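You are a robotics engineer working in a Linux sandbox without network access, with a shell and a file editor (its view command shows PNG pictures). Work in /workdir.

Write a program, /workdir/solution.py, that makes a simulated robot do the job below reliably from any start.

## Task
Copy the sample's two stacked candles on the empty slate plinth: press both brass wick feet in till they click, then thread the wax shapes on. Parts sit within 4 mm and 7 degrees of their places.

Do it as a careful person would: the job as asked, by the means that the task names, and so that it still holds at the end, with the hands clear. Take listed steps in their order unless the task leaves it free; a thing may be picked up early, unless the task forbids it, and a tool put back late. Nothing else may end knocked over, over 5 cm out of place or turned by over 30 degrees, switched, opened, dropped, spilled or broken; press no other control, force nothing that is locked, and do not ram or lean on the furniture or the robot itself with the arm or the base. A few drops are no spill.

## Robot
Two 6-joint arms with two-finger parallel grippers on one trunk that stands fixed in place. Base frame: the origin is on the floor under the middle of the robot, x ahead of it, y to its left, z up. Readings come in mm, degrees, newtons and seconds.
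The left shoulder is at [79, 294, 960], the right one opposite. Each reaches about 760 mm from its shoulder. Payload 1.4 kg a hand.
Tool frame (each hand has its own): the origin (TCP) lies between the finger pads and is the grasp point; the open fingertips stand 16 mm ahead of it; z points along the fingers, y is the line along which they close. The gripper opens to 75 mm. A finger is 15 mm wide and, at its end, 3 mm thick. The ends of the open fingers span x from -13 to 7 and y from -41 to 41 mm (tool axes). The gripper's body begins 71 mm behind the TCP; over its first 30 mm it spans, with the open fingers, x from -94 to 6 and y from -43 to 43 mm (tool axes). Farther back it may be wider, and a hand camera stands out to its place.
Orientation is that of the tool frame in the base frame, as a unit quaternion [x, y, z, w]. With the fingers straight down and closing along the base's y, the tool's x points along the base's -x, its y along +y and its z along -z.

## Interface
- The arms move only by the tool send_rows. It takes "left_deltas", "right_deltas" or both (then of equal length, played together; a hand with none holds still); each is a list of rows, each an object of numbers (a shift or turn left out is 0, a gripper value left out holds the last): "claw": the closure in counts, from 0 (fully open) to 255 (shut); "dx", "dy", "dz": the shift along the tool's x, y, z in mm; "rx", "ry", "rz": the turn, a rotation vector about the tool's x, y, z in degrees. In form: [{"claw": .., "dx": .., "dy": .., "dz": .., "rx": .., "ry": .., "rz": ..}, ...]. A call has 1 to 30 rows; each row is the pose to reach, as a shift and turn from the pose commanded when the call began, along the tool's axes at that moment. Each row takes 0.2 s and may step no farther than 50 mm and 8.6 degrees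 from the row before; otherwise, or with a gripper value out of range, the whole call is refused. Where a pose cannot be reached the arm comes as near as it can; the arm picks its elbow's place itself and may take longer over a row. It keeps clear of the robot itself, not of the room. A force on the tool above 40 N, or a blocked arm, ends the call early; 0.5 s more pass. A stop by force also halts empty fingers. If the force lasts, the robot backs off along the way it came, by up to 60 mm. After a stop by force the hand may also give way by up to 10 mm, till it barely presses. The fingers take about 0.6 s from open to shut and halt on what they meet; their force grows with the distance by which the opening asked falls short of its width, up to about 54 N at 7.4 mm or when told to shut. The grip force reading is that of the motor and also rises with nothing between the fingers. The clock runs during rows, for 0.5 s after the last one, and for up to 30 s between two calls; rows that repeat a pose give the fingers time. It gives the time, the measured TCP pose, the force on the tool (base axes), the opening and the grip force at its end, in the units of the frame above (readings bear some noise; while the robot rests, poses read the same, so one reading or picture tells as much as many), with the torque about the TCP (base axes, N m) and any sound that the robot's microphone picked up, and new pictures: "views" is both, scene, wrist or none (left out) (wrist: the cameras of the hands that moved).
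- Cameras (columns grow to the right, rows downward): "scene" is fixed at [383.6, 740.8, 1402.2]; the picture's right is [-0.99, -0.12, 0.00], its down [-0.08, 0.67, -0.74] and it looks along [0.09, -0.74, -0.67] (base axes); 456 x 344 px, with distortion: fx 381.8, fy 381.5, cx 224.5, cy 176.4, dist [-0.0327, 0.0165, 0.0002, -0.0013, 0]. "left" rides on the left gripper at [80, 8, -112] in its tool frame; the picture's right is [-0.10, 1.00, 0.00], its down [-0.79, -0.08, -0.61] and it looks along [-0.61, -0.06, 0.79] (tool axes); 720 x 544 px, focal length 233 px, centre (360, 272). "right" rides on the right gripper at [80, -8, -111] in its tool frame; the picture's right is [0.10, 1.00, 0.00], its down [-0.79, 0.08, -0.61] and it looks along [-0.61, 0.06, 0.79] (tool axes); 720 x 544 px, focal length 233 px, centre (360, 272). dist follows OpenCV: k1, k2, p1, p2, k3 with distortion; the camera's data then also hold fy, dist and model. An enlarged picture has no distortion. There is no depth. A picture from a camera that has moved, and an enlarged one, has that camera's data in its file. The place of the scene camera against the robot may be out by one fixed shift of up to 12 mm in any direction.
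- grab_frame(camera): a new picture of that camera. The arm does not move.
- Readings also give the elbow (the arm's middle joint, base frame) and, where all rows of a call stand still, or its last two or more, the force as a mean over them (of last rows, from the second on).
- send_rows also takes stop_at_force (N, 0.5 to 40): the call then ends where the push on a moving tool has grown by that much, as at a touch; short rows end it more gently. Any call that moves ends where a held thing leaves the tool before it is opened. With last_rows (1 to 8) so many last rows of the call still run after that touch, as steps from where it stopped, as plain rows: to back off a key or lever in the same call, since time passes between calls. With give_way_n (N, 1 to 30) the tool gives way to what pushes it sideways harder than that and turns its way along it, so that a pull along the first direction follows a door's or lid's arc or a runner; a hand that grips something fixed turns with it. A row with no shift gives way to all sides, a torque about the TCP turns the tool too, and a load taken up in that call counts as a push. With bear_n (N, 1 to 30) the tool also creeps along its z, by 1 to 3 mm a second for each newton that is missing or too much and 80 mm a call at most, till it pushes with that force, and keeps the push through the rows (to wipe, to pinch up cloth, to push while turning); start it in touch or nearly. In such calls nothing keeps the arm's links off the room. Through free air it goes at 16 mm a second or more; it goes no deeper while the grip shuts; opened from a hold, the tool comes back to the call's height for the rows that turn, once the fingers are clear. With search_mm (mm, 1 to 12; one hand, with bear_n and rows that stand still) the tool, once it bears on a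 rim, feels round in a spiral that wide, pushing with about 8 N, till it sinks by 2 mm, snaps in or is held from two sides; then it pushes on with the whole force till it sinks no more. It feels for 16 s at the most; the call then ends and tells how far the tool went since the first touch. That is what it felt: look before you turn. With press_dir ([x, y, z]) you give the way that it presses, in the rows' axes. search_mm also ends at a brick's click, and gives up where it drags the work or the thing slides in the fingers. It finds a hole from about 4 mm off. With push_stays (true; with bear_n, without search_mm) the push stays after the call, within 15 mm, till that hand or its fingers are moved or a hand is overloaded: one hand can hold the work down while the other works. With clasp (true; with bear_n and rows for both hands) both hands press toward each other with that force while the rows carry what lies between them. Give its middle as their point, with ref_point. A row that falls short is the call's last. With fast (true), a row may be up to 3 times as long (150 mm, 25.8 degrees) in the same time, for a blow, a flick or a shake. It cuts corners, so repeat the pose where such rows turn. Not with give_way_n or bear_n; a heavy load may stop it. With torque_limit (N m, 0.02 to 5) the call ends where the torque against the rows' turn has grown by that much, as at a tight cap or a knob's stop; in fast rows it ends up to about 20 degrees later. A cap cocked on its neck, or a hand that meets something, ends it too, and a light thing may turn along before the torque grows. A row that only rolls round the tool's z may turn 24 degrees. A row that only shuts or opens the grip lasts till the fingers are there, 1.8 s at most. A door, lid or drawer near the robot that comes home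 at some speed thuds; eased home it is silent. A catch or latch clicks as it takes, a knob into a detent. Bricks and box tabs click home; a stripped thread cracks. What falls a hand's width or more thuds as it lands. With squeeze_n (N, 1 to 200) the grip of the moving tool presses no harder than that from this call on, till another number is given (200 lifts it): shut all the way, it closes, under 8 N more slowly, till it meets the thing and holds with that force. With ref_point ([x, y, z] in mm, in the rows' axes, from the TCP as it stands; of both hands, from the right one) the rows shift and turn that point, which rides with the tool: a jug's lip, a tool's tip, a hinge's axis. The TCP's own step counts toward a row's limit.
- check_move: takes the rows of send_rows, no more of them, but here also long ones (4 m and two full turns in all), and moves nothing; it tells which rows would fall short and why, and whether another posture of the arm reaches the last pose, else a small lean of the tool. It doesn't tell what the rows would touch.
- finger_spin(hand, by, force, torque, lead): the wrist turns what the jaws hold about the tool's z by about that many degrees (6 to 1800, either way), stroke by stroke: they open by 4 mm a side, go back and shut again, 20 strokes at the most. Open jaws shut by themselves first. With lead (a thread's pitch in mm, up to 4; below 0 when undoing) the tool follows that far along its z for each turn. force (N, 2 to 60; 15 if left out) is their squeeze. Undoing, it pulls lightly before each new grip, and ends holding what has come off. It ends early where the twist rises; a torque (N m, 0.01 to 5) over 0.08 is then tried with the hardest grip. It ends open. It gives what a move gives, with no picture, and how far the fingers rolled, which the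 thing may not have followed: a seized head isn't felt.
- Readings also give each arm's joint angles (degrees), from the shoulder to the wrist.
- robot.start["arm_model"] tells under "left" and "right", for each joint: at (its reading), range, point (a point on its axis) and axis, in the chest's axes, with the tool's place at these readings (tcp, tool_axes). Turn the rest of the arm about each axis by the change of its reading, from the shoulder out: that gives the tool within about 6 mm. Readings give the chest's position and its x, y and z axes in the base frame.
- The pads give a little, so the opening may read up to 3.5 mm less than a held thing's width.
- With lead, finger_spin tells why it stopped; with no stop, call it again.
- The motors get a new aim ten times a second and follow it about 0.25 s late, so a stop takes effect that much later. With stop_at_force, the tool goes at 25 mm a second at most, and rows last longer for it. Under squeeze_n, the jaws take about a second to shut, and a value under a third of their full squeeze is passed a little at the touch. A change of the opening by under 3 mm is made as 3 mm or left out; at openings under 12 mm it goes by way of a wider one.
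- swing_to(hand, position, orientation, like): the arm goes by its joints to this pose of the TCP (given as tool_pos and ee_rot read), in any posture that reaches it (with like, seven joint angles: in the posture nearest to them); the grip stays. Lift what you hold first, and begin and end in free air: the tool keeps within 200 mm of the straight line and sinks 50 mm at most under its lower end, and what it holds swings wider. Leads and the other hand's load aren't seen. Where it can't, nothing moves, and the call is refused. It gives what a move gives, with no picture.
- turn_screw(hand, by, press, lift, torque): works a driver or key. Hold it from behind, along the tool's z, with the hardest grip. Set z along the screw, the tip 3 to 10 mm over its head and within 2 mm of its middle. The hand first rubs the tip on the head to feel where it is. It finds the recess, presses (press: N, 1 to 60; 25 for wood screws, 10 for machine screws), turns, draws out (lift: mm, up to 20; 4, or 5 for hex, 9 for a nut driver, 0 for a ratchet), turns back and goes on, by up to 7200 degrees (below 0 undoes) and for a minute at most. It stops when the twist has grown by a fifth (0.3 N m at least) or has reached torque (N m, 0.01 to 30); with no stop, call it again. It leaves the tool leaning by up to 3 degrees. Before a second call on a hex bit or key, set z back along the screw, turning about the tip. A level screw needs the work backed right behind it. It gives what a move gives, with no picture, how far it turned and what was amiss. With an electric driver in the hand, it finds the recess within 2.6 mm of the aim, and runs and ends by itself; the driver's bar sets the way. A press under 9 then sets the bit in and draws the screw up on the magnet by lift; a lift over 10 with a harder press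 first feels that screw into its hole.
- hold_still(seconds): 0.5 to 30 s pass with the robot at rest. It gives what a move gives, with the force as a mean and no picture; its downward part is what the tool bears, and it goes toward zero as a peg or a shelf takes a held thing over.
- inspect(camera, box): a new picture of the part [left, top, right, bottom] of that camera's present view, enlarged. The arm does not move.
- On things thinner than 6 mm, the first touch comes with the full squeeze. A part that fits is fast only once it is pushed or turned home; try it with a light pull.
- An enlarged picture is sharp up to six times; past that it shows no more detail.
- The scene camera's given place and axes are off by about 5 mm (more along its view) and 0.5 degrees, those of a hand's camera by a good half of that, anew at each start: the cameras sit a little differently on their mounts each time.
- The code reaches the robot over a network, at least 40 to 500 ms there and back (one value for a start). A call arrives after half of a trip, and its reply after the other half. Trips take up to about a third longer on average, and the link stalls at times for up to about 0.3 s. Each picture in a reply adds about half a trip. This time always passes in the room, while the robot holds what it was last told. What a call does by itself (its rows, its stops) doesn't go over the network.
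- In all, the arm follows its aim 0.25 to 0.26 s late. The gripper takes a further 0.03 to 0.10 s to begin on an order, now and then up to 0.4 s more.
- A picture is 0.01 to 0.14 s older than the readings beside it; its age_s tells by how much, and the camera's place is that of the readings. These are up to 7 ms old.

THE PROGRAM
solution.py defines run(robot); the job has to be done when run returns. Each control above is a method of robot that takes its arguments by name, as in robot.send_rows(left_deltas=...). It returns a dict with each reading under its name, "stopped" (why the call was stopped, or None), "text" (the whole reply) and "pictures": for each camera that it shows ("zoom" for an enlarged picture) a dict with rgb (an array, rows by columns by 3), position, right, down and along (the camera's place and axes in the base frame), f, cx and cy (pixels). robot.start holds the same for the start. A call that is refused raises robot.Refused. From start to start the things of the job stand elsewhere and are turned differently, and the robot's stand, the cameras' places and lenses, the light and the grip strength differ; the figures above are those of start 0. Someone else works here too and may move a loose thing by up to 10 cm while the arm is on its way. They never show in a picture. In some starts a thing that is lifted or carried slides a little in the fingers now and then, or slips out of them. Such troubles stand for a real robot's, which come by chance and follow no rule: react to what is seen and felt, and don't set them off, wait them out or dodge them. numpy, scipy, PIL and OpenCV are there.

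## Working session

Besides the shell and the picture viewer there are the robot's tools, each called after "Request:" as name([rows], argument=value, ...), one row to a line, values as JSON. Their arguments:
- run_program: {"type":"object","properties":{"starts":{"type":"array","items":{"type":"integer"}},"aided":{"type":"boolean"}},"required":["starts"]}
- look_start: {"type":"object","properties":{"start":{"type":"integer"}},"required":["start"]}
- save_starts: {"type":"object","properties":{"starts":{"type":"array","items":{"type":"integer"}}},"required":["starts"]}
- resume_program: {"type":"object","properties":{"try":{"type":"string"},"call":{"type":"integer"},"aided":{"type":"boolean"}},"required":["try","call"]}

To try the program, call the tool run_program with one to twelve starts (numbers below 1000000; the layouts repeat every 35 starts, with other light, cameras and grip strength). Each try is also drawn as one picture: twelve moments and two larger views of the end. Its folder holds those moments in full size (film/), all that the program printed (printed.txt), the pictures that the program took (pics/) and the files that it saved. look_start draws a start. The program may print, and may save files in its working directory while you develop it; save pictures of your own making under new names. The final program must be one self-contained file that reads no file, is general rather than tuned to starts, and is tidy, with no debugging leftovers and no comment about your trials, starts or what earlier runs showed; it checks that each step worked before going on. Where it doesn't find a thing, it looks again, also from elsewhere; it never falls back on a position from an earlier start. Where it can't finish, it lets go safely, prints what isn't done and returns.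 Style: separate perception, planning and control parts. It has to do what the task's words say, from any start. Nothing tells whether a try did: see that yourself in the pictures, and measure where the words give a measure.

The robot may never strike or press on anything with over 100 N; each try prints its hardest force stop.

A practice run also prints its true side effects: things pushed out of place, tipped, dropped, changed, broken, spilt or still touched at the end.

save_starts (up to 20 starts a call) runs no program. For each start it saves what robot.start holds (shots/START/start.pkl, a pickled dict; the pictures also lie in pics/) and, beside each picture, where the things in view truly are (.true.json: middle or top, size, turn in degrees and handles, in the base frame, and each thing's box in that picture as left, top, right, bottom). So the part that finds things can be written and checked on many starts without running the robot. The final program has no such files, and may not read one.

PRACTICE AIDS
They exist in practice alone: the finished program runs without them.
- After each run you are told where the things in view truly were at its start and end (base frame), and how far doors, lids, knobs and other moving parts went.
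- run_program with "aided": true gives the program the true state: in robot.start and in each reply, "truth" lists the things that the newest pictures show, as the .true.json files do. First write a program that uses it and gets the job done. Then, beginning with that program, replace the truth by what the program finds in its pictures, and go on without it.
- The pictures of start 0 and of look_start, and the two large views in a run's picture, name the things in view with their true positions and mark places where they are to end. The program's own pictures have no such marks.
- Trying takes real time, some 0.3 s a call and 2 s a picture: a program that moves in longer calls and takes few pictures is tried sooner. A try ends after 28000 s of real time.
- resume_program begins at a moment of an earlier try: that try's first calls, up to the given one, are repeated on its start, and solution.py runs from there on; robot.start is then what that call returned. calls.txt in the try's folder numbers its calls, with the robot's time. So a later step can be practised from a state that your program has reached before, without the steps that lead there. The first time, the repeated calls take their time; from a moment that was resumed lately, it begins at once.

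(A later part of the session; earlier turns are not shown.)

View /tmp/all220.png

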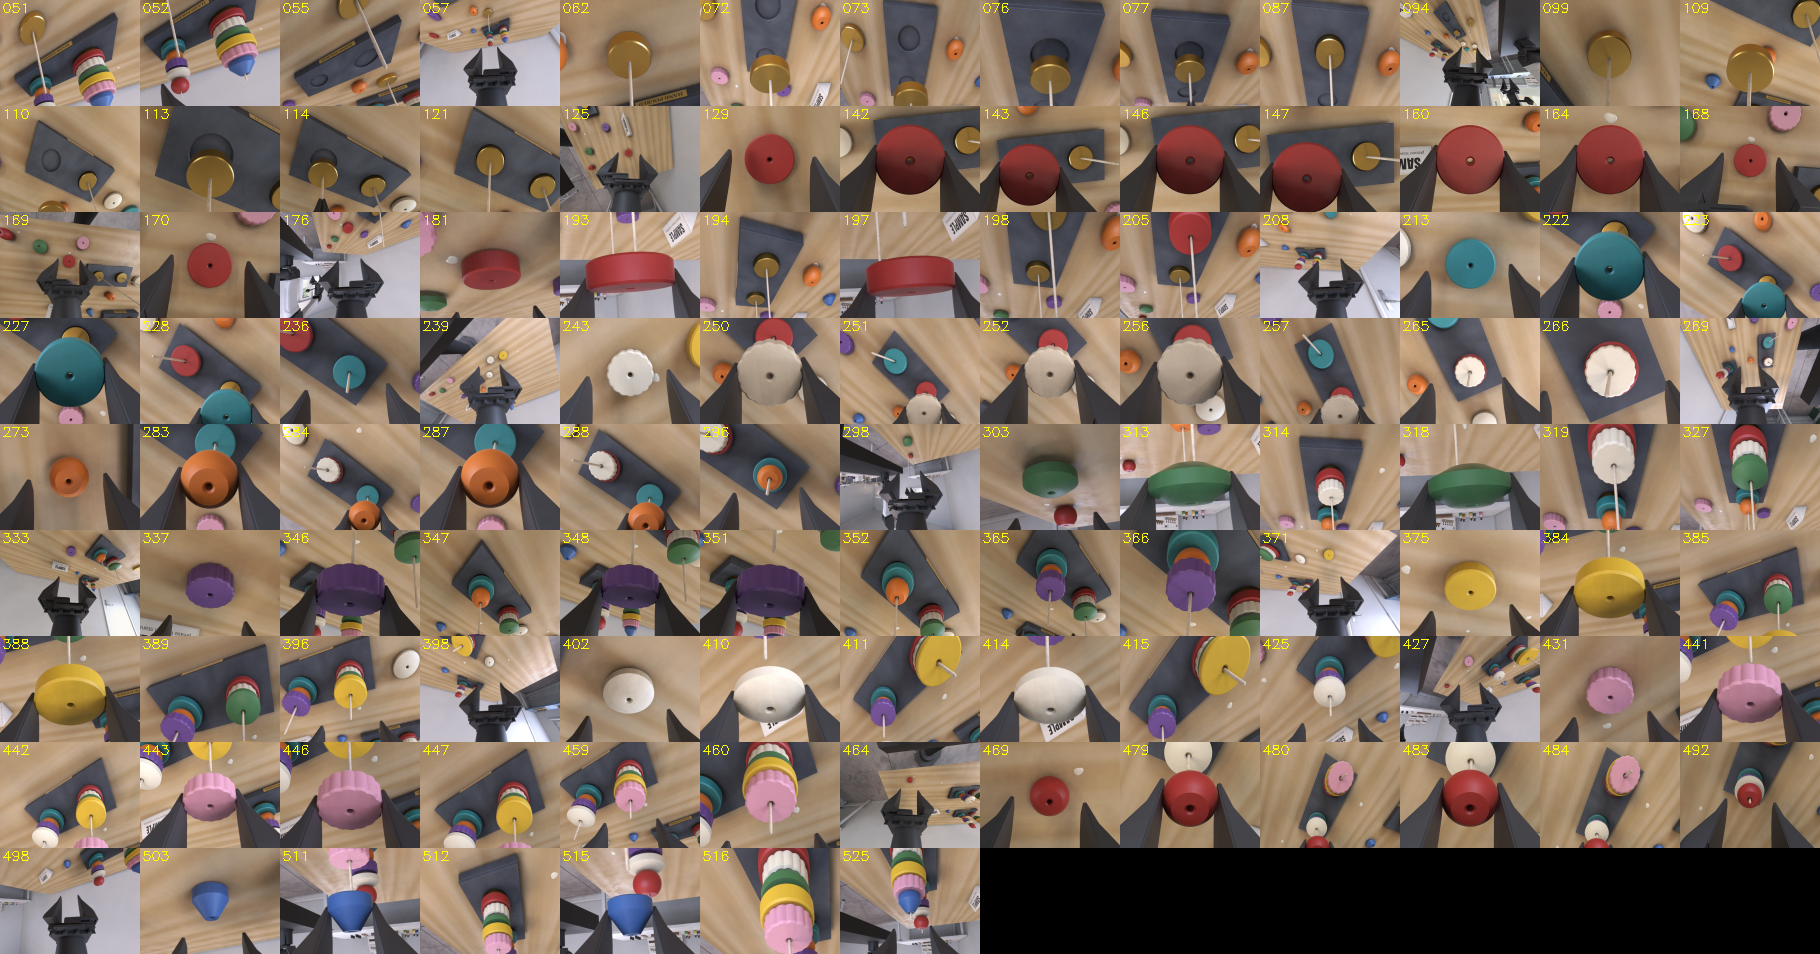

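View /tmp/all221.png

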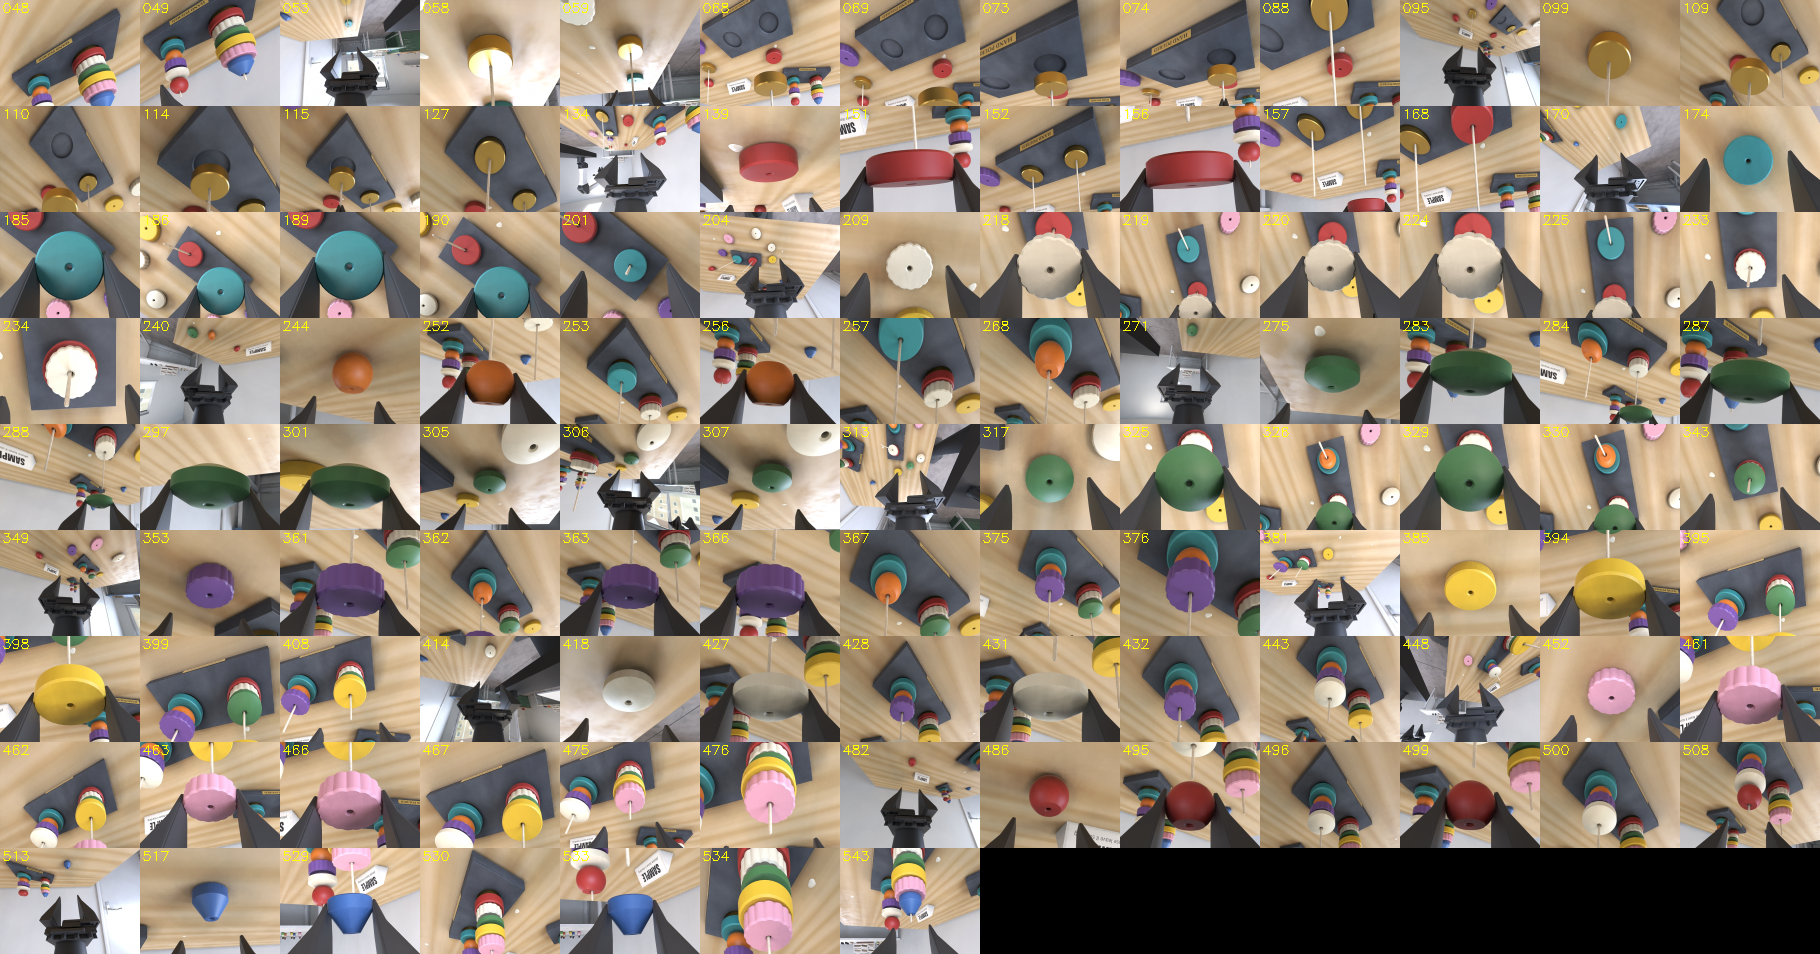

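Request:
run_program(starts=[224,225,226,227,228,229,230,231,232,233,234,235])

```text
start 224: the program ran to its end; ended at 785 s after 445 calls; force stops 0; side effects: none; picture: runs/042_start224/film.png
truly, at the start (base frame, mm): empty slate plinth middle [495.0, -118.0, 750.0], turned -92.0 degrees; red wax disc middle [268.0, -331.0, 748.0], turned 177.0 degrees; cream wax rosette middle [350.0, 215.0, 749.0], turned -59.0 degrees; green wax saucer middle [324.0, 108.0, 751.0], turned 1.0 degrees; yellow wax disc middle [417.0, 378.0, 748.0], turned 61.0 degrees; pink wax rosette middle [251.0, -115.0, 749.0], turned -128.0 degrees; blue wax cone middle [502.0, 34.0, 753.0], turned -133.0 degrees; teal wax disc middle [437.0, 193.0, 748.0], turned 103.0 degrees; orange wax ball middle [258.0, -254.0, 755.0], turned 56.0 degrees; purple wax rosette middle [360.0, -179.0, 749.0], turned -55.0 degrees; cream wax saucer middle [337.0, -14.0, 751.0], turned 45.0 degrees; red wax ball middle [439.0, -290.0, 755.0], turned 56.0 degrees; footed wick middle [545.0, 170.0, 811.0], turned 149.0 degrees; footed wick middle [352.0, -440.0, 811.0], turned 86.0 degrees; sample sign middle [612.0, -135.0, 766.0], turned -116.0 degrees
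truly, at the end (base frame, mm): empty slate plinth middle [495.0, -118.0, 750.0], turned -92.0 degrees; red wax disc middle [497.0, -65.0, 777.0], turned -12.0 degrees; cream wax rosette middle [497.0, -66.0, 794.0], turned -114.0 degrees; green wax saucer middle [496.0, -66.0, 814.0], turned -59.0 degrees; yellow wax disc middle [496.0, -66.0, 833.0], turned -9.0 degrees; pink wax rosette middle [497.0, -66.0, 850.0], turned -47.0 degrees; blue wax cone middle [496.0, -65.0, 872.0], turned -122.0 degrees; teal wax disc middle [493.0, -170.0, 777.0], turned 42.0 degrees; orange wax ball middle [492.0, -169.0, 800.0], turned -45.0 degrees; purple wax rosette middle [492.0, -170.0, 824.0], turned 20.0 degrees; cream wax saucer middle [493.0, -170.0, 844.0], turned 15.0 degrees; red wax ball middle [492.0, -170.0, 870.0], turned 76.0 degrees; footed wick middle [496.0, -66.0, 826.0], turned 126.0 degrees; footed wick middle [493.0, -170.0, 826.0], turned 38.0 degrees

start 225: the program ran to its end; ended at 833 s after 441 calls; force stops 0; side effects: none; picture: runs/042_start225/film.png
truly, at the start (base frame, mm): empty slate plinth middle [296.0, -20.0, 750.0], turned -161.0 degrees; red wax disc middle [325.0, -295.0, 748.0], turned 10.0 degrees; cream wax rosette middle [200.0, 189.0, 749.0], turned -81.0 degrees; green wax saucer middle [422.0, -186.0, 751.0], turned -66.0 degrees; yellow wax disc middle [349.0, 204.0, 748.0], turned -151.0 degrees; pink wax rosette middle [241.0, -172.0, 749.0], turned -98.0 degrees; blue wax cone middle [436.0, 222.0, 753.0], turned -36.0 degrees; teal wax disc middle [523.0, 251.0, 748.0], turned -145.0 degrees; orange wax ball middle [494.0, -92.0, 755.0], turned 99.0 degrees; purple wax rosette middle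 [309.0, -150.0, 749.0], turned -82.0 degrees; cream wax saucer middle [450.0, 347.0, 751.0], turned -110.0 degrees; red wax ball middle [406.0, -338.0, 755.0], turned 165.0 degrees; footed wick middle [414.0, 122.0, 811.0], turned -92.0 degrees; footed wick middle [464.0, 12.0, 811.0], turned -2.0 degrees; sample sign middle [584.0, -224.0, 766.0], turned -95.0 degrees; finished sample middle [633.0, 74.0, 818.0], turned -92.0 degrees
truly, at the end (base frame, mm): empty slate plinth middle [296.0, -20.0, 750.0], turned -161.0 degrees; red wax disc middle [346.0, -3.0, 777.0], turned -89.0 degrees; cream wax rosette middle [346.0, -2.0, 794.0], turned -27.0 degrees; green wax saucer middle [346.0, -4.0, 814.0], turned 15.0 degrees; yellow wax disc middle [345.0, -3.0, 833.0], turned 150.0 degrees; pink wax rosette middle [346.0, -3.0, 850.0], turned -161.0 degrees; blue wax cone middle [345.0, -3.0, 872.0], turned -76.0 degrees; teal wax disc middle [247.0, -37.0, 777.0], turned 75.0 degrees; orange wax ball middle [247.0, -37.0, 800.0], turned 147.0 degrees; purple wax rosette middle [246.0, -36.0, 824.0], turned -4.0 degrees; cream wax saucer middle [247.0, -36.0, 844.0], turned 177.0 degrees; red wax ball middle [248.0, -36.0, 870.0], turned -115.0 degrees; footed wick middle [346.0, -3.0, 826.0], turned -111.0 degrees; footed wick middle [247.0, -36.0, 826.0], turned -4.0 degrees

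start 226: the program ran to its end; ended at 798 s after 436 calls; force stops 0; side effects: none; picture: runs/042_start226/film.png
truly, at the start (base frame, mm): empty slate plinth middle [444.0, 81.0, 750.0], turned 16.0 degrees; red wax disc middle [631.0, -66.0, 748.0], turned -152.0 degrees; cream wax rosette middle [335.0, 336.0, 749.0], turned -97.0 degrees; green wax saucer middle [312.0, -172.0, 751.0], turned -35.0 degrees; yellow wax disc middle [371.0, 442.0, 748.0], turned 156.0 degrees; pink wax rosette middle [310.0, -57.0, 749.0], turned -103.0 degrees; blue wax cone middle [596.0, 189.0, 753.0], turned -140.0 degrees; teal wax disc middle [553.0, 410.0, 748.0], turned 16.0 degrees; orange wax ball middle [596.0, 72.0, 755.0], turned -72.0 degrees; purple wax rosette middle [409.0, -77.0, 749.0], turned -93.0 degrees; cream wax saucer middle [526.0, 514.0, 751.0], turned 134.0 degrees; red wax ball middle [407.0, -256.0, 755.0], turned 161.0 degrees; footed wick middle [276.0, 216.0, 811.0], turned -169.0 degrees; footed wick middle [355.0, 205.0, 811.0], turned -164.0 degrees
truly, at the end (base frame, mm): empty slate plinth middle [444.0, 81.0, 750.0], turned 16.0 degrees; red wax disc middle [393.0, 66.0, 777.0], turned -117.0 degrees; cream wax rosette middle [394.0, 66.0, 794.0], turned 129.0 degrees; green wax saucer middle [394.0, 67.0, 814.0], turned 95.0 degrees; yellow wax disc middle [394.0, 67.0, 833.0], turned 115.0 degrees; pink wax rosette middle [394.0, 67.0, 850.0], turned -97.0 degrees; blue wax cone middle [394.0, 67.0, 872.0], turned -100.0 degrees; teal wax disc middle [495.0, 96.0, 777.0], turned 176.0 degrees; orange wax ball middle [493.0, 96.0, 800.0], turned -52.0 degrees; purple wax rosette middle [494.0, 96.0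, 824.0], turned -120.0 degrees; cream wax saucer middle [493.0, 95.0, 844.0], turned 84.0 degrees; red wax ball middle [494.0, 95.0, 870.0], turned 161.0 degrees; footed wick middle [494.0, 95.0, 826.0], turned 170.0 degrees; footed wick middle [394.0, 67.0, 826.0], turned -173.0 degrees

start 227: the program ran to its end; ended at 849 s after 466 calls; force stops 0; side effects: none; picture: runs/042_start227/film.png
truly, at the start (base frame, mm): empty slate plinth middle [564.0, 56.0, 750.0], turned 92.0 degrees; red wax disc middle [321.0, 71.0, 748.0], turned 134.0 degrees; cream wax rosette middle [324.0, 299.0, 749.0], turned -84.0 degrees; green wax saucer middle [298.0, -287.0, 751.0], turned 163.0 degrees; yellow wax disc middle [406.0, 482.0, 748.0], turned -49.0 degrees; pink wax rosette middle [301.0, -62.0, 749.0], turned -116.0 degrees; blue wax cone middle [296.0, 165.0, 753.0], turned 170.0 degrees; teal wax disc middle [503.0, 335.0, 748.0], turned -114.0 degrees; orange wax ball middle [234.0, 24.0, 755.0], turned 95.0 degrees; purple wax rosette middle [418.0, -62.0, 749.0], turned -116.0 degrees; cream wax saucer middle [406.0, 336.0, 751.0], turned 85.0 degrees; red wax ball middle [423.0, -186.0, 755.0], turned 77.0 degrees; footed wick middle [533.0, 243.0, 811.0], turned -151.0 degrees; footed wick middle [393.0, 227.0, 811.0], turned -32.0 degrees; sample sign middle [642.0, -126.0, 766.0], turned -95.0 degrees; finished sample middle [711.0, 177.0, 818.0], turned -81.0 degrees
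truly, at the end (base frame, mm): empty slate plinth middle [564.0, 56.0, 750.0], turned 92.0 degrees; red wax disc middle [566.0, 4.0, 777.0], turned 117.0 degrees; cream wax rosette middle [565.0, 4.0, 794.0], turned -110.0 degrees; green wax saucer middle [565.0, 4.0, 814.0], turned -126.0 degrees; yellow wax disc middle [565.0, 4.0, 833.0], turned -89.0 degrees; pink wax rosette middle [566.0, 4.0, 850.0], turned -66.0 degrees; blue wax cone middle [565.0, 3.0, 872.0], turned 130.0 degrees; teal wax disc middle [562.0, 109.0, 777.0], turned -114.0 degrees; orange wax ball middle [562.0, 107.0, 800.0], turned -25.0 degrees; purple wax rosette middle [562.0, 109.0, 824.0], turned -89.0 degrees; cream wax saucer middle [561.0, 108.0, 844.0], turned 95.0 degrees; red wax ball middle [561.0, 108.0, 870.0], turned 118.0 degrees; footed wick middle [562.0, 108.0, 826.0], turned -163.0 degrees; footed wick middle [566.0, 4.0, 826.0], turned -62.0 degrees
Trying again: the green saucer is not where it was.

start 228: the program ran to its end; ended at 899 s after 509 calls; force stops 0; side effects: none; picture: runs/042_start228/film.png
truly, at the start (base frame, mm): empty slate plinth middle [384.0, 44.0, 750.0], turned 68.0 degrees; red wax disc middle [241.0, -51.0, 748.0], turned -65.0 degrees; cream wax rosette middle [247.0, 219.0, 749.0], turned -107.0 degrees; green wax saucer middle [563.0, -147.0, 751.0], turned 168.0 degrees; yellow wax disc middle [555.0, 139.0, 748.0], turned -155.0 degrees; pink wax rosette middle [237.0, -140.0, 749.0], turned -88.0 degrees; blue wax cone middle [330.0, 248.0, 753.0], turned -9.0 degrees; teal wax disc middle [399.0, 325.0, 748.0], turned 76.0 degrees; orange wax ball middle [523.0, -48.0, 755.0], turned -24.0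 degrees; purple wax rosette middle [403.0, -123.0, 749.0], turned -83.0 degrees; cream wax saucer middle [492.0, 277.0, 751.0], turned -104.0 degrees; red wax ball middle [418.0, -389.0, 755.0], turned 70.0 degrees; footed wick middle [234.0, 131.0, 811.0], turned 171.0 degrees; footed wick middle [319.0, -381.0, 811.0], turned 61.0 degrees
truly, at the end (base frame, mm): empty slate plinth middle [384.0, 44.0, 750.0], turned 68.0 degrees; red wax disc middle [364.0, -4.0, 777.0], turned -145.0 degrees; cream wax rosette middle [365.0, -5.0, 794.0], turned 92.0 degrees; green wax saucer middle [364.0, -5.0, 814.0], turned 148.0 degrees; yellow wax disc middle [364.0, -4.0, 833.0], turned 165.0 degrees; pink wax rosette middle [365.0, -3.0, 850.0], turned -44.0 degrees; blue wax cone middle [364.0, -4.0, 872.0], turned -119.0 degrees; teal wax disc middle [403.0, 93.0, 777.0], turned 155.0 degrees; purple wax rosette middle [403.0, 92.0, 824.0], turned -46.0 degrees; cream wax saucer middle [402.0, 92.0, 844.0], turned -135.0 degrees; red wax ball middle [403.0, 93.0, 870.0], turned -73.0 degrees; footed wick middle [403.0, 92.0, 826.0], turned 110.0 degrees; footed wick middle [365.0, -4.0, 826.0], turned -59.0 degrees
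Trying again: stopped in row 7 (left hand): the held thing left the tool; the commanded pose is now the measured one.
Trying again: stopped in row 5 (right hand): the held thing left the tool; the commanded pose is now the measured one.

start 229: the program ran to its end; ended at 819 s after 458 calls; force stops 0; side effects: none; picture: runs/042_start229/film.png
truly, at the start (base frame, mm): empty slate plinth middle [276.0, -73.0, 750.0], turned 9.0 degrees; red wax disc middle [462.0, -146.0, 748.0], turned -8.0 degrees; cream wax rosette middle [282.0, 95.0, 749.0], turned -100.0 degrees; green wax saucer middle [330.0, -465.0, 751.0], turned -26.0 degrees; yellow wax disc middle [357.0, 131.0, 748.0], turned -180.0 degrees; pink wax rosette middle [209.0, -279.0, 749.0], turned -129.0 degrees; blue wax cone middle [458.0, -45.0, 753.0], turned 114.0 degrees; teal wax disc middle [537.0, 260.0, 748.0], turned 72.0 degrees; orange wax ball middle [355.0, -335.0, 755.0], turned 127.0 degrees; purple wax rosette middle [297.0, -255.0, 749.0], turned -91.0 degrees; cream wax saucer middle [342.0, 219.0, 751.0], turned -170.0 degrees; red wax ball middle [310.0, -182.0, 755.0], turned -51.0 degrees; footed wick middle [261.0, 255.0, 811.0], turned -144.0 degrees; footed wick middle [481.0, -275.0, 811.0], turned -77.0 degrees; sample sign middle [578.0, -228.0, 766.0], turned -88.0 degrees; finished sample middle [655.0, 34.0, 818.0], turned -92.0 degrees
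truly, at the end (base frame, mm): empty slate plinth middle [276.0, -74.0, 750.0], turned 9.0 degrees; red wax disc middle [225.0, -83.0, 777.0], turned 22.0 degrees; cream wax rosette middle [224.0, -82.0, 794.0], turned -103.0 degrees; green wax saucer middle [224.0, -82.0, 814.0], turned 75.0 degrees; yellow wax disc middle [224.0, -83.0, 833.0], turned -170.0 degrees; pink wax rosette middle [224.0, -82.0, 850.0], turned -13.0 degrees; blue wax cone middle [224.0, -82.0, 872.0], turned 95.0 degrees; teal wax disc middle [327.0, -65.0, 777.0], turned 41.0 degrees; orange wax ball middle [327.0, -66.0, 800.0], turned -113.0 degrees; purple wax rosette middle [326.0, -65.0, 824.0], turned -81.0 degrees; cream wax saucer middle [326.0, -66.0, 844.0], turned 58.0 degrees; red wax ball middle [327.0, -65.0, 870.0], turned -21.0 degrees; footed wick middle [327.0, -65.0, 826.0], turned -114.0 degrees; footed wick middle [224.0, -82.0, 826.0], turned -32.0 degrees
Trying again: stopped in row 5 (right hand): the held thing left the tool; the commanded pose is now the measured one.

start 230: the program ran to its end; ended at 835 s after 446 calls; force stops 0; side effects: none; picture: runs/042_start230/film.png
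truly, at the start (base frame, mm): empty slate plinth middle [311.0, 95.0, 750.0], turned 85.0 degrees; red wax disc middle [438.0, -200.0, 748.0], turned 161.0 degrees; cream wax rosette middle [346.0, 242.0, 749.0], turned -91.0 degrees; green wax saucer middle [238.0, -183.0, 751.0], turned 103.0 degrees; yellow wax disc middle [254.0, 484.0, 748.0], turned 71.0 degrees; pink wax rosette middle [271.0, -56.0, 749.0], turned -77.0 degrees; blue wax cone middle [545.0, 175.0, 753.0], turned -149.0 degrees; teal wax disc middle [501.0, 448.0, 748.0], turned -91.0 degrees; orange wax ball middle [556.0, -12.0, 755.0], turned -105.0 degrees; purple wax rosette middle [425.0, -12.0, 749.0], turned -76.0 degrees; cream wax saucer middle [454.0, 181.0, 751.0], turned -112.0 degrees; red wax ball middle [492.0, -102.0, 755.0], turned -96.0 degrees; footed wick middle [297.0, 348.0, 811.0], turned 51.0 degrees; footed wick middle [476.0, 69.0, 811.0], turned -128.0 degrees; sample sign middle [637.0, -88.0, 766.0], turned -102.0 degrees
truly, at the end (base frame, mm): empty slate plinth middle [311.0, 95.0, 750.0], turned 85.0 degrees; red wax disc middle [307.0, 43.0, 777.0], turned 131.0 degrees; cream wax rosette middle [307.0, 43.0, 794.0], turned 86.0 degrees; green wax saucer middle [307.0, 42.0, 814.0], turned 33.0 degrees; yellow wax disc middle [307.0, 43.0, 833.0], turned -36.0 degrees; pink wax rosette middle [307.0, 43.0, 850.0], turned -72.0 degrees; blue wax cone middle [308.0, 43.0, 872.0], turned -39.0 degrees; teal wax disc middle [316.0, 147.0, 777.0], turned -31.0 degrees; orange wax ball middle [316.0, 147.0, 800.0], turned -75.0 degrees; purple wax rosette middle [315.0, 146.0, 824.0], turned -6.0 degrees; cream wax saucer middle [316.0, 146.0, 844.0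], turned -42.0 degrees; red wax ball middle [315.0, 147.0, 870.0], turned -63.0 degrees; footed wick middle [316.0, 147.0, 826.0], turned 28.0 degrees; footed wick middle [307.0, 43.0, 826.0], turned -73.0 degrees

start 231: the program ran to its end; ended at 805 s after 471 calls; force stops 0; side effects: none; picture: runs/042_start231/film.png
truly, at the start (base frame, mm): empty slate plinth middle [492.0, 39.0, 750.0], turned -108.0 degrees; red wax disc middle [572.0, -120.0, 748.0], turned -12.0 degrees; cream wax rosette middle [387.0, 265.0, 749.0], turned -66.0 degrees; green wax saucer middle [379.0, -316.0, 751.0], turned -28.0 degrees; yellow wax disc middle [285.0, 437.0, 748.0], turned -160.0 degrees; pink wax rosette middle [286.0, -76.0, 749.0], turned -96.0 degrees; blue wax cone middle [466.0, 380.0, 753.0], turned -33.0 degrees; teal wax disc middle [312.0, 23.0, 748.0], turned -64.0 degrees; orange wax ball middle [586.0, -208.0, 755.0], turned -114.0 degrees; purple wax rosette middle [411.0, -144.0, 749.0], turned -96.0 degrees; cream wax saucer middle [561.0, 294.0, 751.0], turned 91.0 degrees; red wax ball middle [284.0, -356.0, 755.0], turned -21.0 degrees; footed wick middle [293.0, 161.0, 811.0], turned 100.0 degrees; footed wick middle [249.0, -182.0, 811.0], turned 138.0 degrees; sample sign middle [671.0, -107.0, 766.0], turned -58.0 degrees
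truly, at the end (base frame, mm): empty slate plinth middle [491.0, 39.0, 750.0], turned -108.0 degrees; red wax disc middle [507.0, 88.0, 777.0], turned -116.0 degrees; cream wax rosette middle [507.0, 89.0, 794.0], turned 71.0 degrees; green wax saucer middle [507.0, 88.0, 814.0], turned 33.0 degrees; yellow wax disc middle [507.0, 89.0, 833.0], turned 60.0 degrees; pink wax rosette middle [507.0, 90.0, 850.0], turned -63.0 degrees; blue wax cone middle [507.0, 88.0, 872.0], turned -73.0 degrees; teal wax disc middle [475.0, -10.0, 777.0], turned 115.0 degrees; orange wax ball middle [475.0, -10.0, 800.0], turned -94.0 degrees; purple wax rosette middle [475.0, -10.0, 824.0], turned -86.0 degrees; cream wax saucer middle [475.0, -10.0, 844.0], turned 65.0 degrees; red wax ball middle [475.0, -10.0, 870.0], turned -81.0 degrees; footed wick middle [508.0, 89.0, 826.0], turned 39.0 degrees; footed wick middle [475.0, -10.0, 826.0], turned -171.0 degrees
Trying again: stopped in row 5 (right hand): the held thing left the tool; the commanded pose is now the measured one.

start 232: the program ran to its end; ended at 807 s after 495 calls; force stops 0; side effects: none; picture: runs/042_start232/film.png
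truly, at the start (base frame, mm): empty slate plinth middle [500.0, 189.0, 750.0], turned -94.0 degrees; red wax disc middle [623.0, 28.0, 748.0], turned 57.0 degrees; cream wax rosette middle [395.0, 347.0, 749.0], turned -65.0 degrees; green wax saucer middle [448.0, -157.0, 751.0], turned 160.0 degrees; yellow wax disc middle [363.0, 178.0, 748.0], turned -147.0 degrees; pink wax rosette middle [349.0, -76.0, 749.0], turned -58.0 degrees; blue wax cone middle [699.0, 283.0, 753.0], turned 92.0 degrees; teal wax disc middle [566.0, 422.0, 748.0], turned -161.0 degrees; orange wax ball middle [438.0, 13.0, 755.0], turned 29.0 degrees; purple wax rosette middle [510.0, 8.0, 749.0], turned -91.0 degrees; cream wax saucer middle [365.0, 510.0, 751.0], turned 24.0 degrees; red wax ball middle [523.0, -80.0, 755.0], turned 56.0 degrees; footed wick middle [648.0, 369.0, 811.0], turned -44.0 degrees; footed wick middle [453.0, -357.0, 811.0], turned 49.0 degrees
truly, at the end (base frame, mm): empty slate plinth middle [500.0, 189.0, 750.0], turned -94.0 degrees; red wax disc middle [503.0, 241.0, 777.0], turned 125.0 degrees; cream wax rosette middle [503.0, 242.0, 794.0], turned 19.0 degrees; green wax saucer middle [502.0, 241.0, 814.0], turned -148.0 degrees; yellow wax disc middle [502.0, 241.0, 833.0], turned -137.0 degrees; pink wax rosette middle [502.0, 241.0, 850.0], turned -26.0 degrees; blue wax cone middle [503.0, 242.0, 872.0], turned 51.0 degrees; teal wax disc middle [496.0, 137.0, 777.0], turned 159.0 degrees; orange wax ball middle [497.0, 137.0, 800.0], turned 43.0 degrees; purple wax rosette middle [496.0, 138.0, 824.0], turned -72.0 degrees; cream wax saucer middle [497.0, 137.0, 844.0], turned -26.0 degrees; red wax ball middle [495.0, 138.0, 870.0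], turned 76.0 degrees; footed wick middle [503.0, 241.0, 826.0], turned -123.0 degrees; footed wick middle [496.0, 137.0, 826.0], turned 143.0 degrees
Trying again: stopped in row 4 (left hand): the held thing left the tool; the commanded pose is now the measured one.

start 233: the program ran to its end; ended at 678 s after 432 calls; force stops 0; side effects: none; picture: runs/042_start233/film.png
truly, at the start (base frame, mm): empty slate plinth middle [473.0, 176.0, 750.0], turned -177.0 degrees; red wax disc middle [540.0, -64.0, 748.0], turned -41.0 degrees; cream wax rosette middle [287.0, 267.0, 749.0], turned -127.0 degrees; green wax saucer middle [349.0, -174.0, 751.0], turned -59.0 degrees; yellow wax disc middle [313.0, 520.0, 748.0], turned -140.0 degrees; pink wax rosette middle [425.0, -29.0, 749.0], turned -76.0 degrees; blue wax cone middle [571.0, 452.0, 753.0], turned -107.0 degrees; teal wax disc middle [670.0, 536.0, 748.0], turned 111.0 degrees; orange wax ball middle [406.0, 305.0, 755.0], turned -151.0 degrees; purple wax rosette middle [530.0, 26.0, 749.0], turned -75.0 degrees; cream wax saucer middle [296.0, 185.0, 751.0], turned 87.0 degrees; red wax ball middle [395.0, -103.0, 755.0], turned 4.0 degrees; footed wick middle [430.0, 396.0, 811.0], turned 37.0 degrees; footed wick middle [323.0, 115.0, 811.0], turned -18.0 degrees
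truly, at the end (base frame, mm): empty slate plinth middle [473.0, 176.0, 750.0], turned -177.0 degrees; red wax disc middle [525.0, 178.0, 777.0], turned -80.0 degrees; cream wax rosette middle [524.0, 178.0, 794.0], turned -65.0 degrees; green wax saucer middle [524.0, 178.0, 814.0], turned 51.0 degrees; yellow wax disc middle [524.0, 178.0, 833.0], turned 160.0 degrees; pink wax rosette middle [524.0, 179.0, 850.0], turned 3.0 degrees; blue wax cone middle [524.0, 178.0, 872.0], turned -158.0 degrees; teal wax disc middle [421.0, 173.0, 777.0], turned 141.0 degrees; orange wax ball middle [420.0, 174.0, 800.0], turned 109.0 degrees; purple wax rosette middle [420.0, 174.0, 824.0], turned 3.0 degrees; cream wax saucer middle [420.0, 174.0, 844.0], turned 107.0 degrees; red wax ball middle [421.0, 174.0, 870.0], turned -26.0 degrees; footed wick middle [525.0, 178.0, 826.0], turned 7.0 degrees; footed wick middle [421.0, 174.0, 826.0], turned -37.0 degrees

start 234: the program ran to its end; ended at 932 s after 457 calls; force stops 0; side effects: none; picture: runs/042_start234/film.png
truly, at the start (base frame, mm): empty slate plinth middle [448.0, 43.0, 750.0], turned -85.0 degrees; red wax disc middle [645.0, -76.0, 748.0], turned 64.0 degrees; cream wax rosette middle [520.0, 278.0, 749.0], turned -120.0 degrees; green wax saucer middle [439.0, -373.0, 751.0], turned 61.0 degrees; yellow wax disc middle [660.0, 446.0, 748.0], turned -85.0 degrees; pink wax rosette middle [338.0, -32.0, 749.0], turned -114.0 degrees; blue wax cone middle [520.0, 206.0, 753.0], turned 155.0 degrees; teal wax disc middle [296.0, 206.0, 748.0], turned -133.0 degrees; orange wax ball middle [564.0, -62.0, 755.0], turned -100.0 degrees; purple wax rosette middle [460.0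, -144.0, 749.0], turned -108.0 degrees; cream wax saucer middle [562.0, 114.0, 751.0], turned 51.0 degrees; red wax ball middle [510.0, -237.0, 755.0], turned -111.0 degrees; footed wick middle [493.0, 377.0, 811.0], turned -178.0 degrees; footed wick middle [546.0, -146.0, 811.0], turned -45.0 degrees
truly, at the end (base frame, mm): empty slate plinth middle [448.0, 43.0, 750.0], turned -85.0 degrees; red wax disc middle [443.0, 95.0, 777.0], turned 74.0 degrees; cream wax rosette middle [443.0, 95.0, 794.0], turned -106.0 degrees; green wax saucer middle [443.0, 95.0, 814.0], turned 111.0 degrees; yellow wax disc middle [443.0, 96.0, 833.0], turned -175.0 degrees; pink wax rosette middle [443.0, 95.0, 850.0], turned -153.0 degrees; blue wax cone middle [443.0, 96.0, 872.0], turned 135.0 degrees; teal wax disc middle [452.0, -9.0, 777.0], turned 77.0 degrees; orange wax ball middle [452.0, -9.0, 800.0], turned -80.0 degrees; purple wax rosette middle [452.0, -8.0, 824.0], turned -85.0 degrees; cream wax saucer middle [452.0, -9.0, 844.0], turned 40.0 degrees; red wax ball middle [452.0, -8.0, 870.0], turned -80.0 degrees; footed wick middle [444.0, 95.0, 826.0], turned 149.0 degrees; footed wick middle [453.0, -8.0, 826.0], turned -25.0 degrees

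start 235: the program ran to its end; ended at 808 s after 455 calls; force stops 0; side effects: none; picture: runs/042_start235/film.png
truly, at the start (base frame, mm): empty slate plinth middle [309.0, -12.0, 750.0], turned -140.0 degrees; red wax disc middle [467.0, -146.0, 748.0], turned 91.0 degrees; cream wax rosette middle [379.0, 148.0, 749.0], turned -75.0 degrees; green wax saucer middle [548.0, -87.0, 751.0], turned -85.0 degrees; yellow wax disc middle [253.0, 310.0, 748.0], turned 72.0 degrees; pink wax rosette middle [305.0, -186.0, 749.0], turned -105.0 degrees; blue wax cone middle [454.0, -58.0, 753.0], turned 19.0 degrees; teal wax disc middle [522.0, 202.0, 748.0], turned 124.0 degrees; orange wax ball middle [436.0, -331.0, 755.0], turned -33.0 degrees; purple wax rosette middle [387.0, -198.0, 749.0], turned -118.0 degrees; cream wax saucer middle [549.0, -3.0, 751.0], turned -96.0 degrees; red wax ball middle [309.0, -273.0, 755.0], turned 76.0 degrees; footed wick middle [355.0, 229.0, 811.0], turned -92.0 degrees; footed wick middle [258.0, -376.0, 811.0], turned -39.0 degrees; sample sign middle [682.0, -178.0, 766.0], turned -128.0 degrees
truly, at the end (base frame, mm): empty slate plinth middle [309.0, -13.0, 750.0], turned -140.0 degrees; red wax disc middle [349.0, 20.0, 777.0], turned 81.0 degrees; cream wax rosette middle [349.0, 21.0, 794.0], turned -6.0 degrees; green wax saucer middle [348.0, 20.0, 814.0], turned -47.0 degrees; yellow wax disc middle [349.0, 21.0, 833.0], turned 102.0 degrees; pink wax rosette middle [349.0, 20.0, 850.0], turned -163.0 degrees; blue wax cone middle [349.0, 21.0, 872.0], turned 38.0 degrees; teal wax disc middle [268.0, -46.0, 777.0], turned -165.0 degrees; orange wax ball middle [269.0, -47.0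, 800.0], turned -53.0 degrees; purple wax rosette middle [268.0, -46.0, 824.0], turned 175.0 degrees; cream wax saucer middle [269.0, -45.0, 844.0], turned -66.0 degrees; red wax ball middle [269.0, -46.0, 870.0], turned 166.0 degrees; footed wick middle [349.0, 21.0, 826.0], turned -43.0 degrees; footed wick middle [269.0, -46.0, 826.0], turned -3.0 degrees
Trying again: stopped in row 5 (right hand): the held thing left the tool; the commanded pose is now the measured one.
```

```bash
cd /workdir; md5sum solution.py runs/042_start235/solution.py; grep -nE "\bopen\(|pickle|imread|imwrite|truth|^import|^from" solution.py; python3 - <<'E'
import cv2, glob, numpy as np
def tile(f,label):
    im=cv2.resize(cv2.imread(f),(280,212),interpolation=cv2.INTER_AREA)
    cv2.putText(im,label,(5,18),0,0.55,(0,255,255),2)
    return im
ims=[]
for s in range(224,236):
    fs=sorted(glob.glob(f'runs/042_start{s}/pics/*zoom.png'))
    ims+=[tile(fs[-8],f'{s} a'),tile(fs[-1],f'{s} b')]
cv2.imwrite('/tmp/last042.png',np.vstack([np.hstack(ims[i:i+6]) for i in range(0,24,6)]))
E
```

```text
99ec4b5d347c0e0849226b913a3900f4  solution.py
99ec4b5d347c0e0849226b913a3900f4  runs/042_start235/solution.py
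12:import math
13:from contextlib import suppress
14:from dataclasses import dataclass, replace
15:from functools import cache, cached_property
16:from itertools import islice, product, takewhile
17:from operator import itemgetter
19:import cv2
20:import numpy as np
21:from scipy.linalg import solve_triangular
22:from scipy.ndimage import gaussian_filter1d, maximum_filter1d
23:from scipy.spatial.transform import Rotation
1836:    def open(self, opening):
2069:        self.arm.open(stance.opening)
2174:            self.arm.open(stance.opening)
2214:        self.arm.open(FULL_OPENING)
```

View /tmp/last042.png

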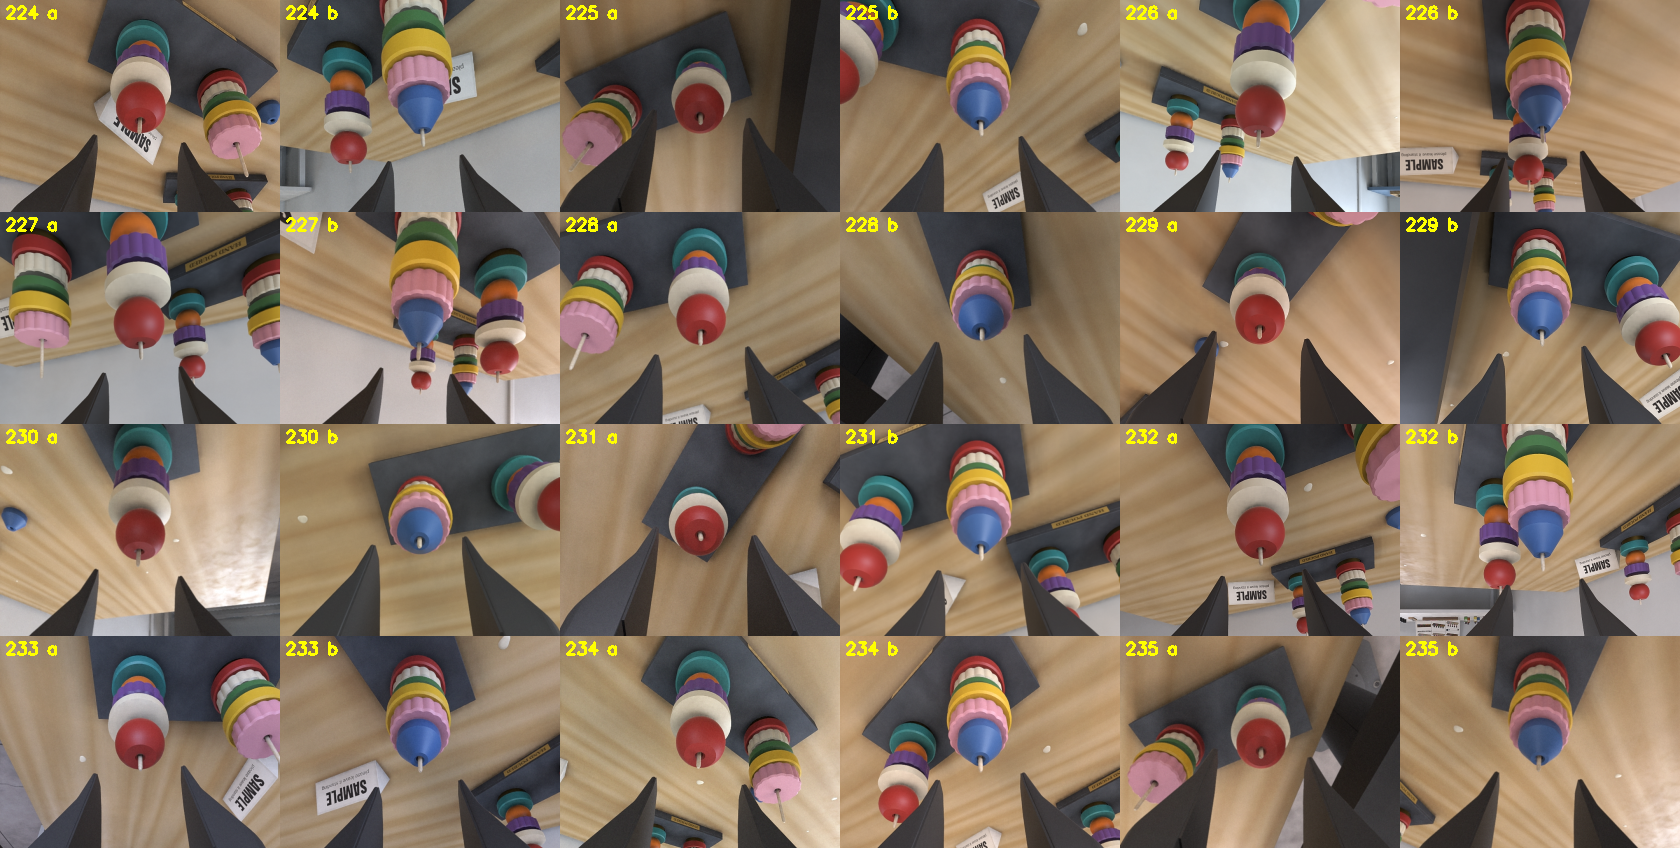

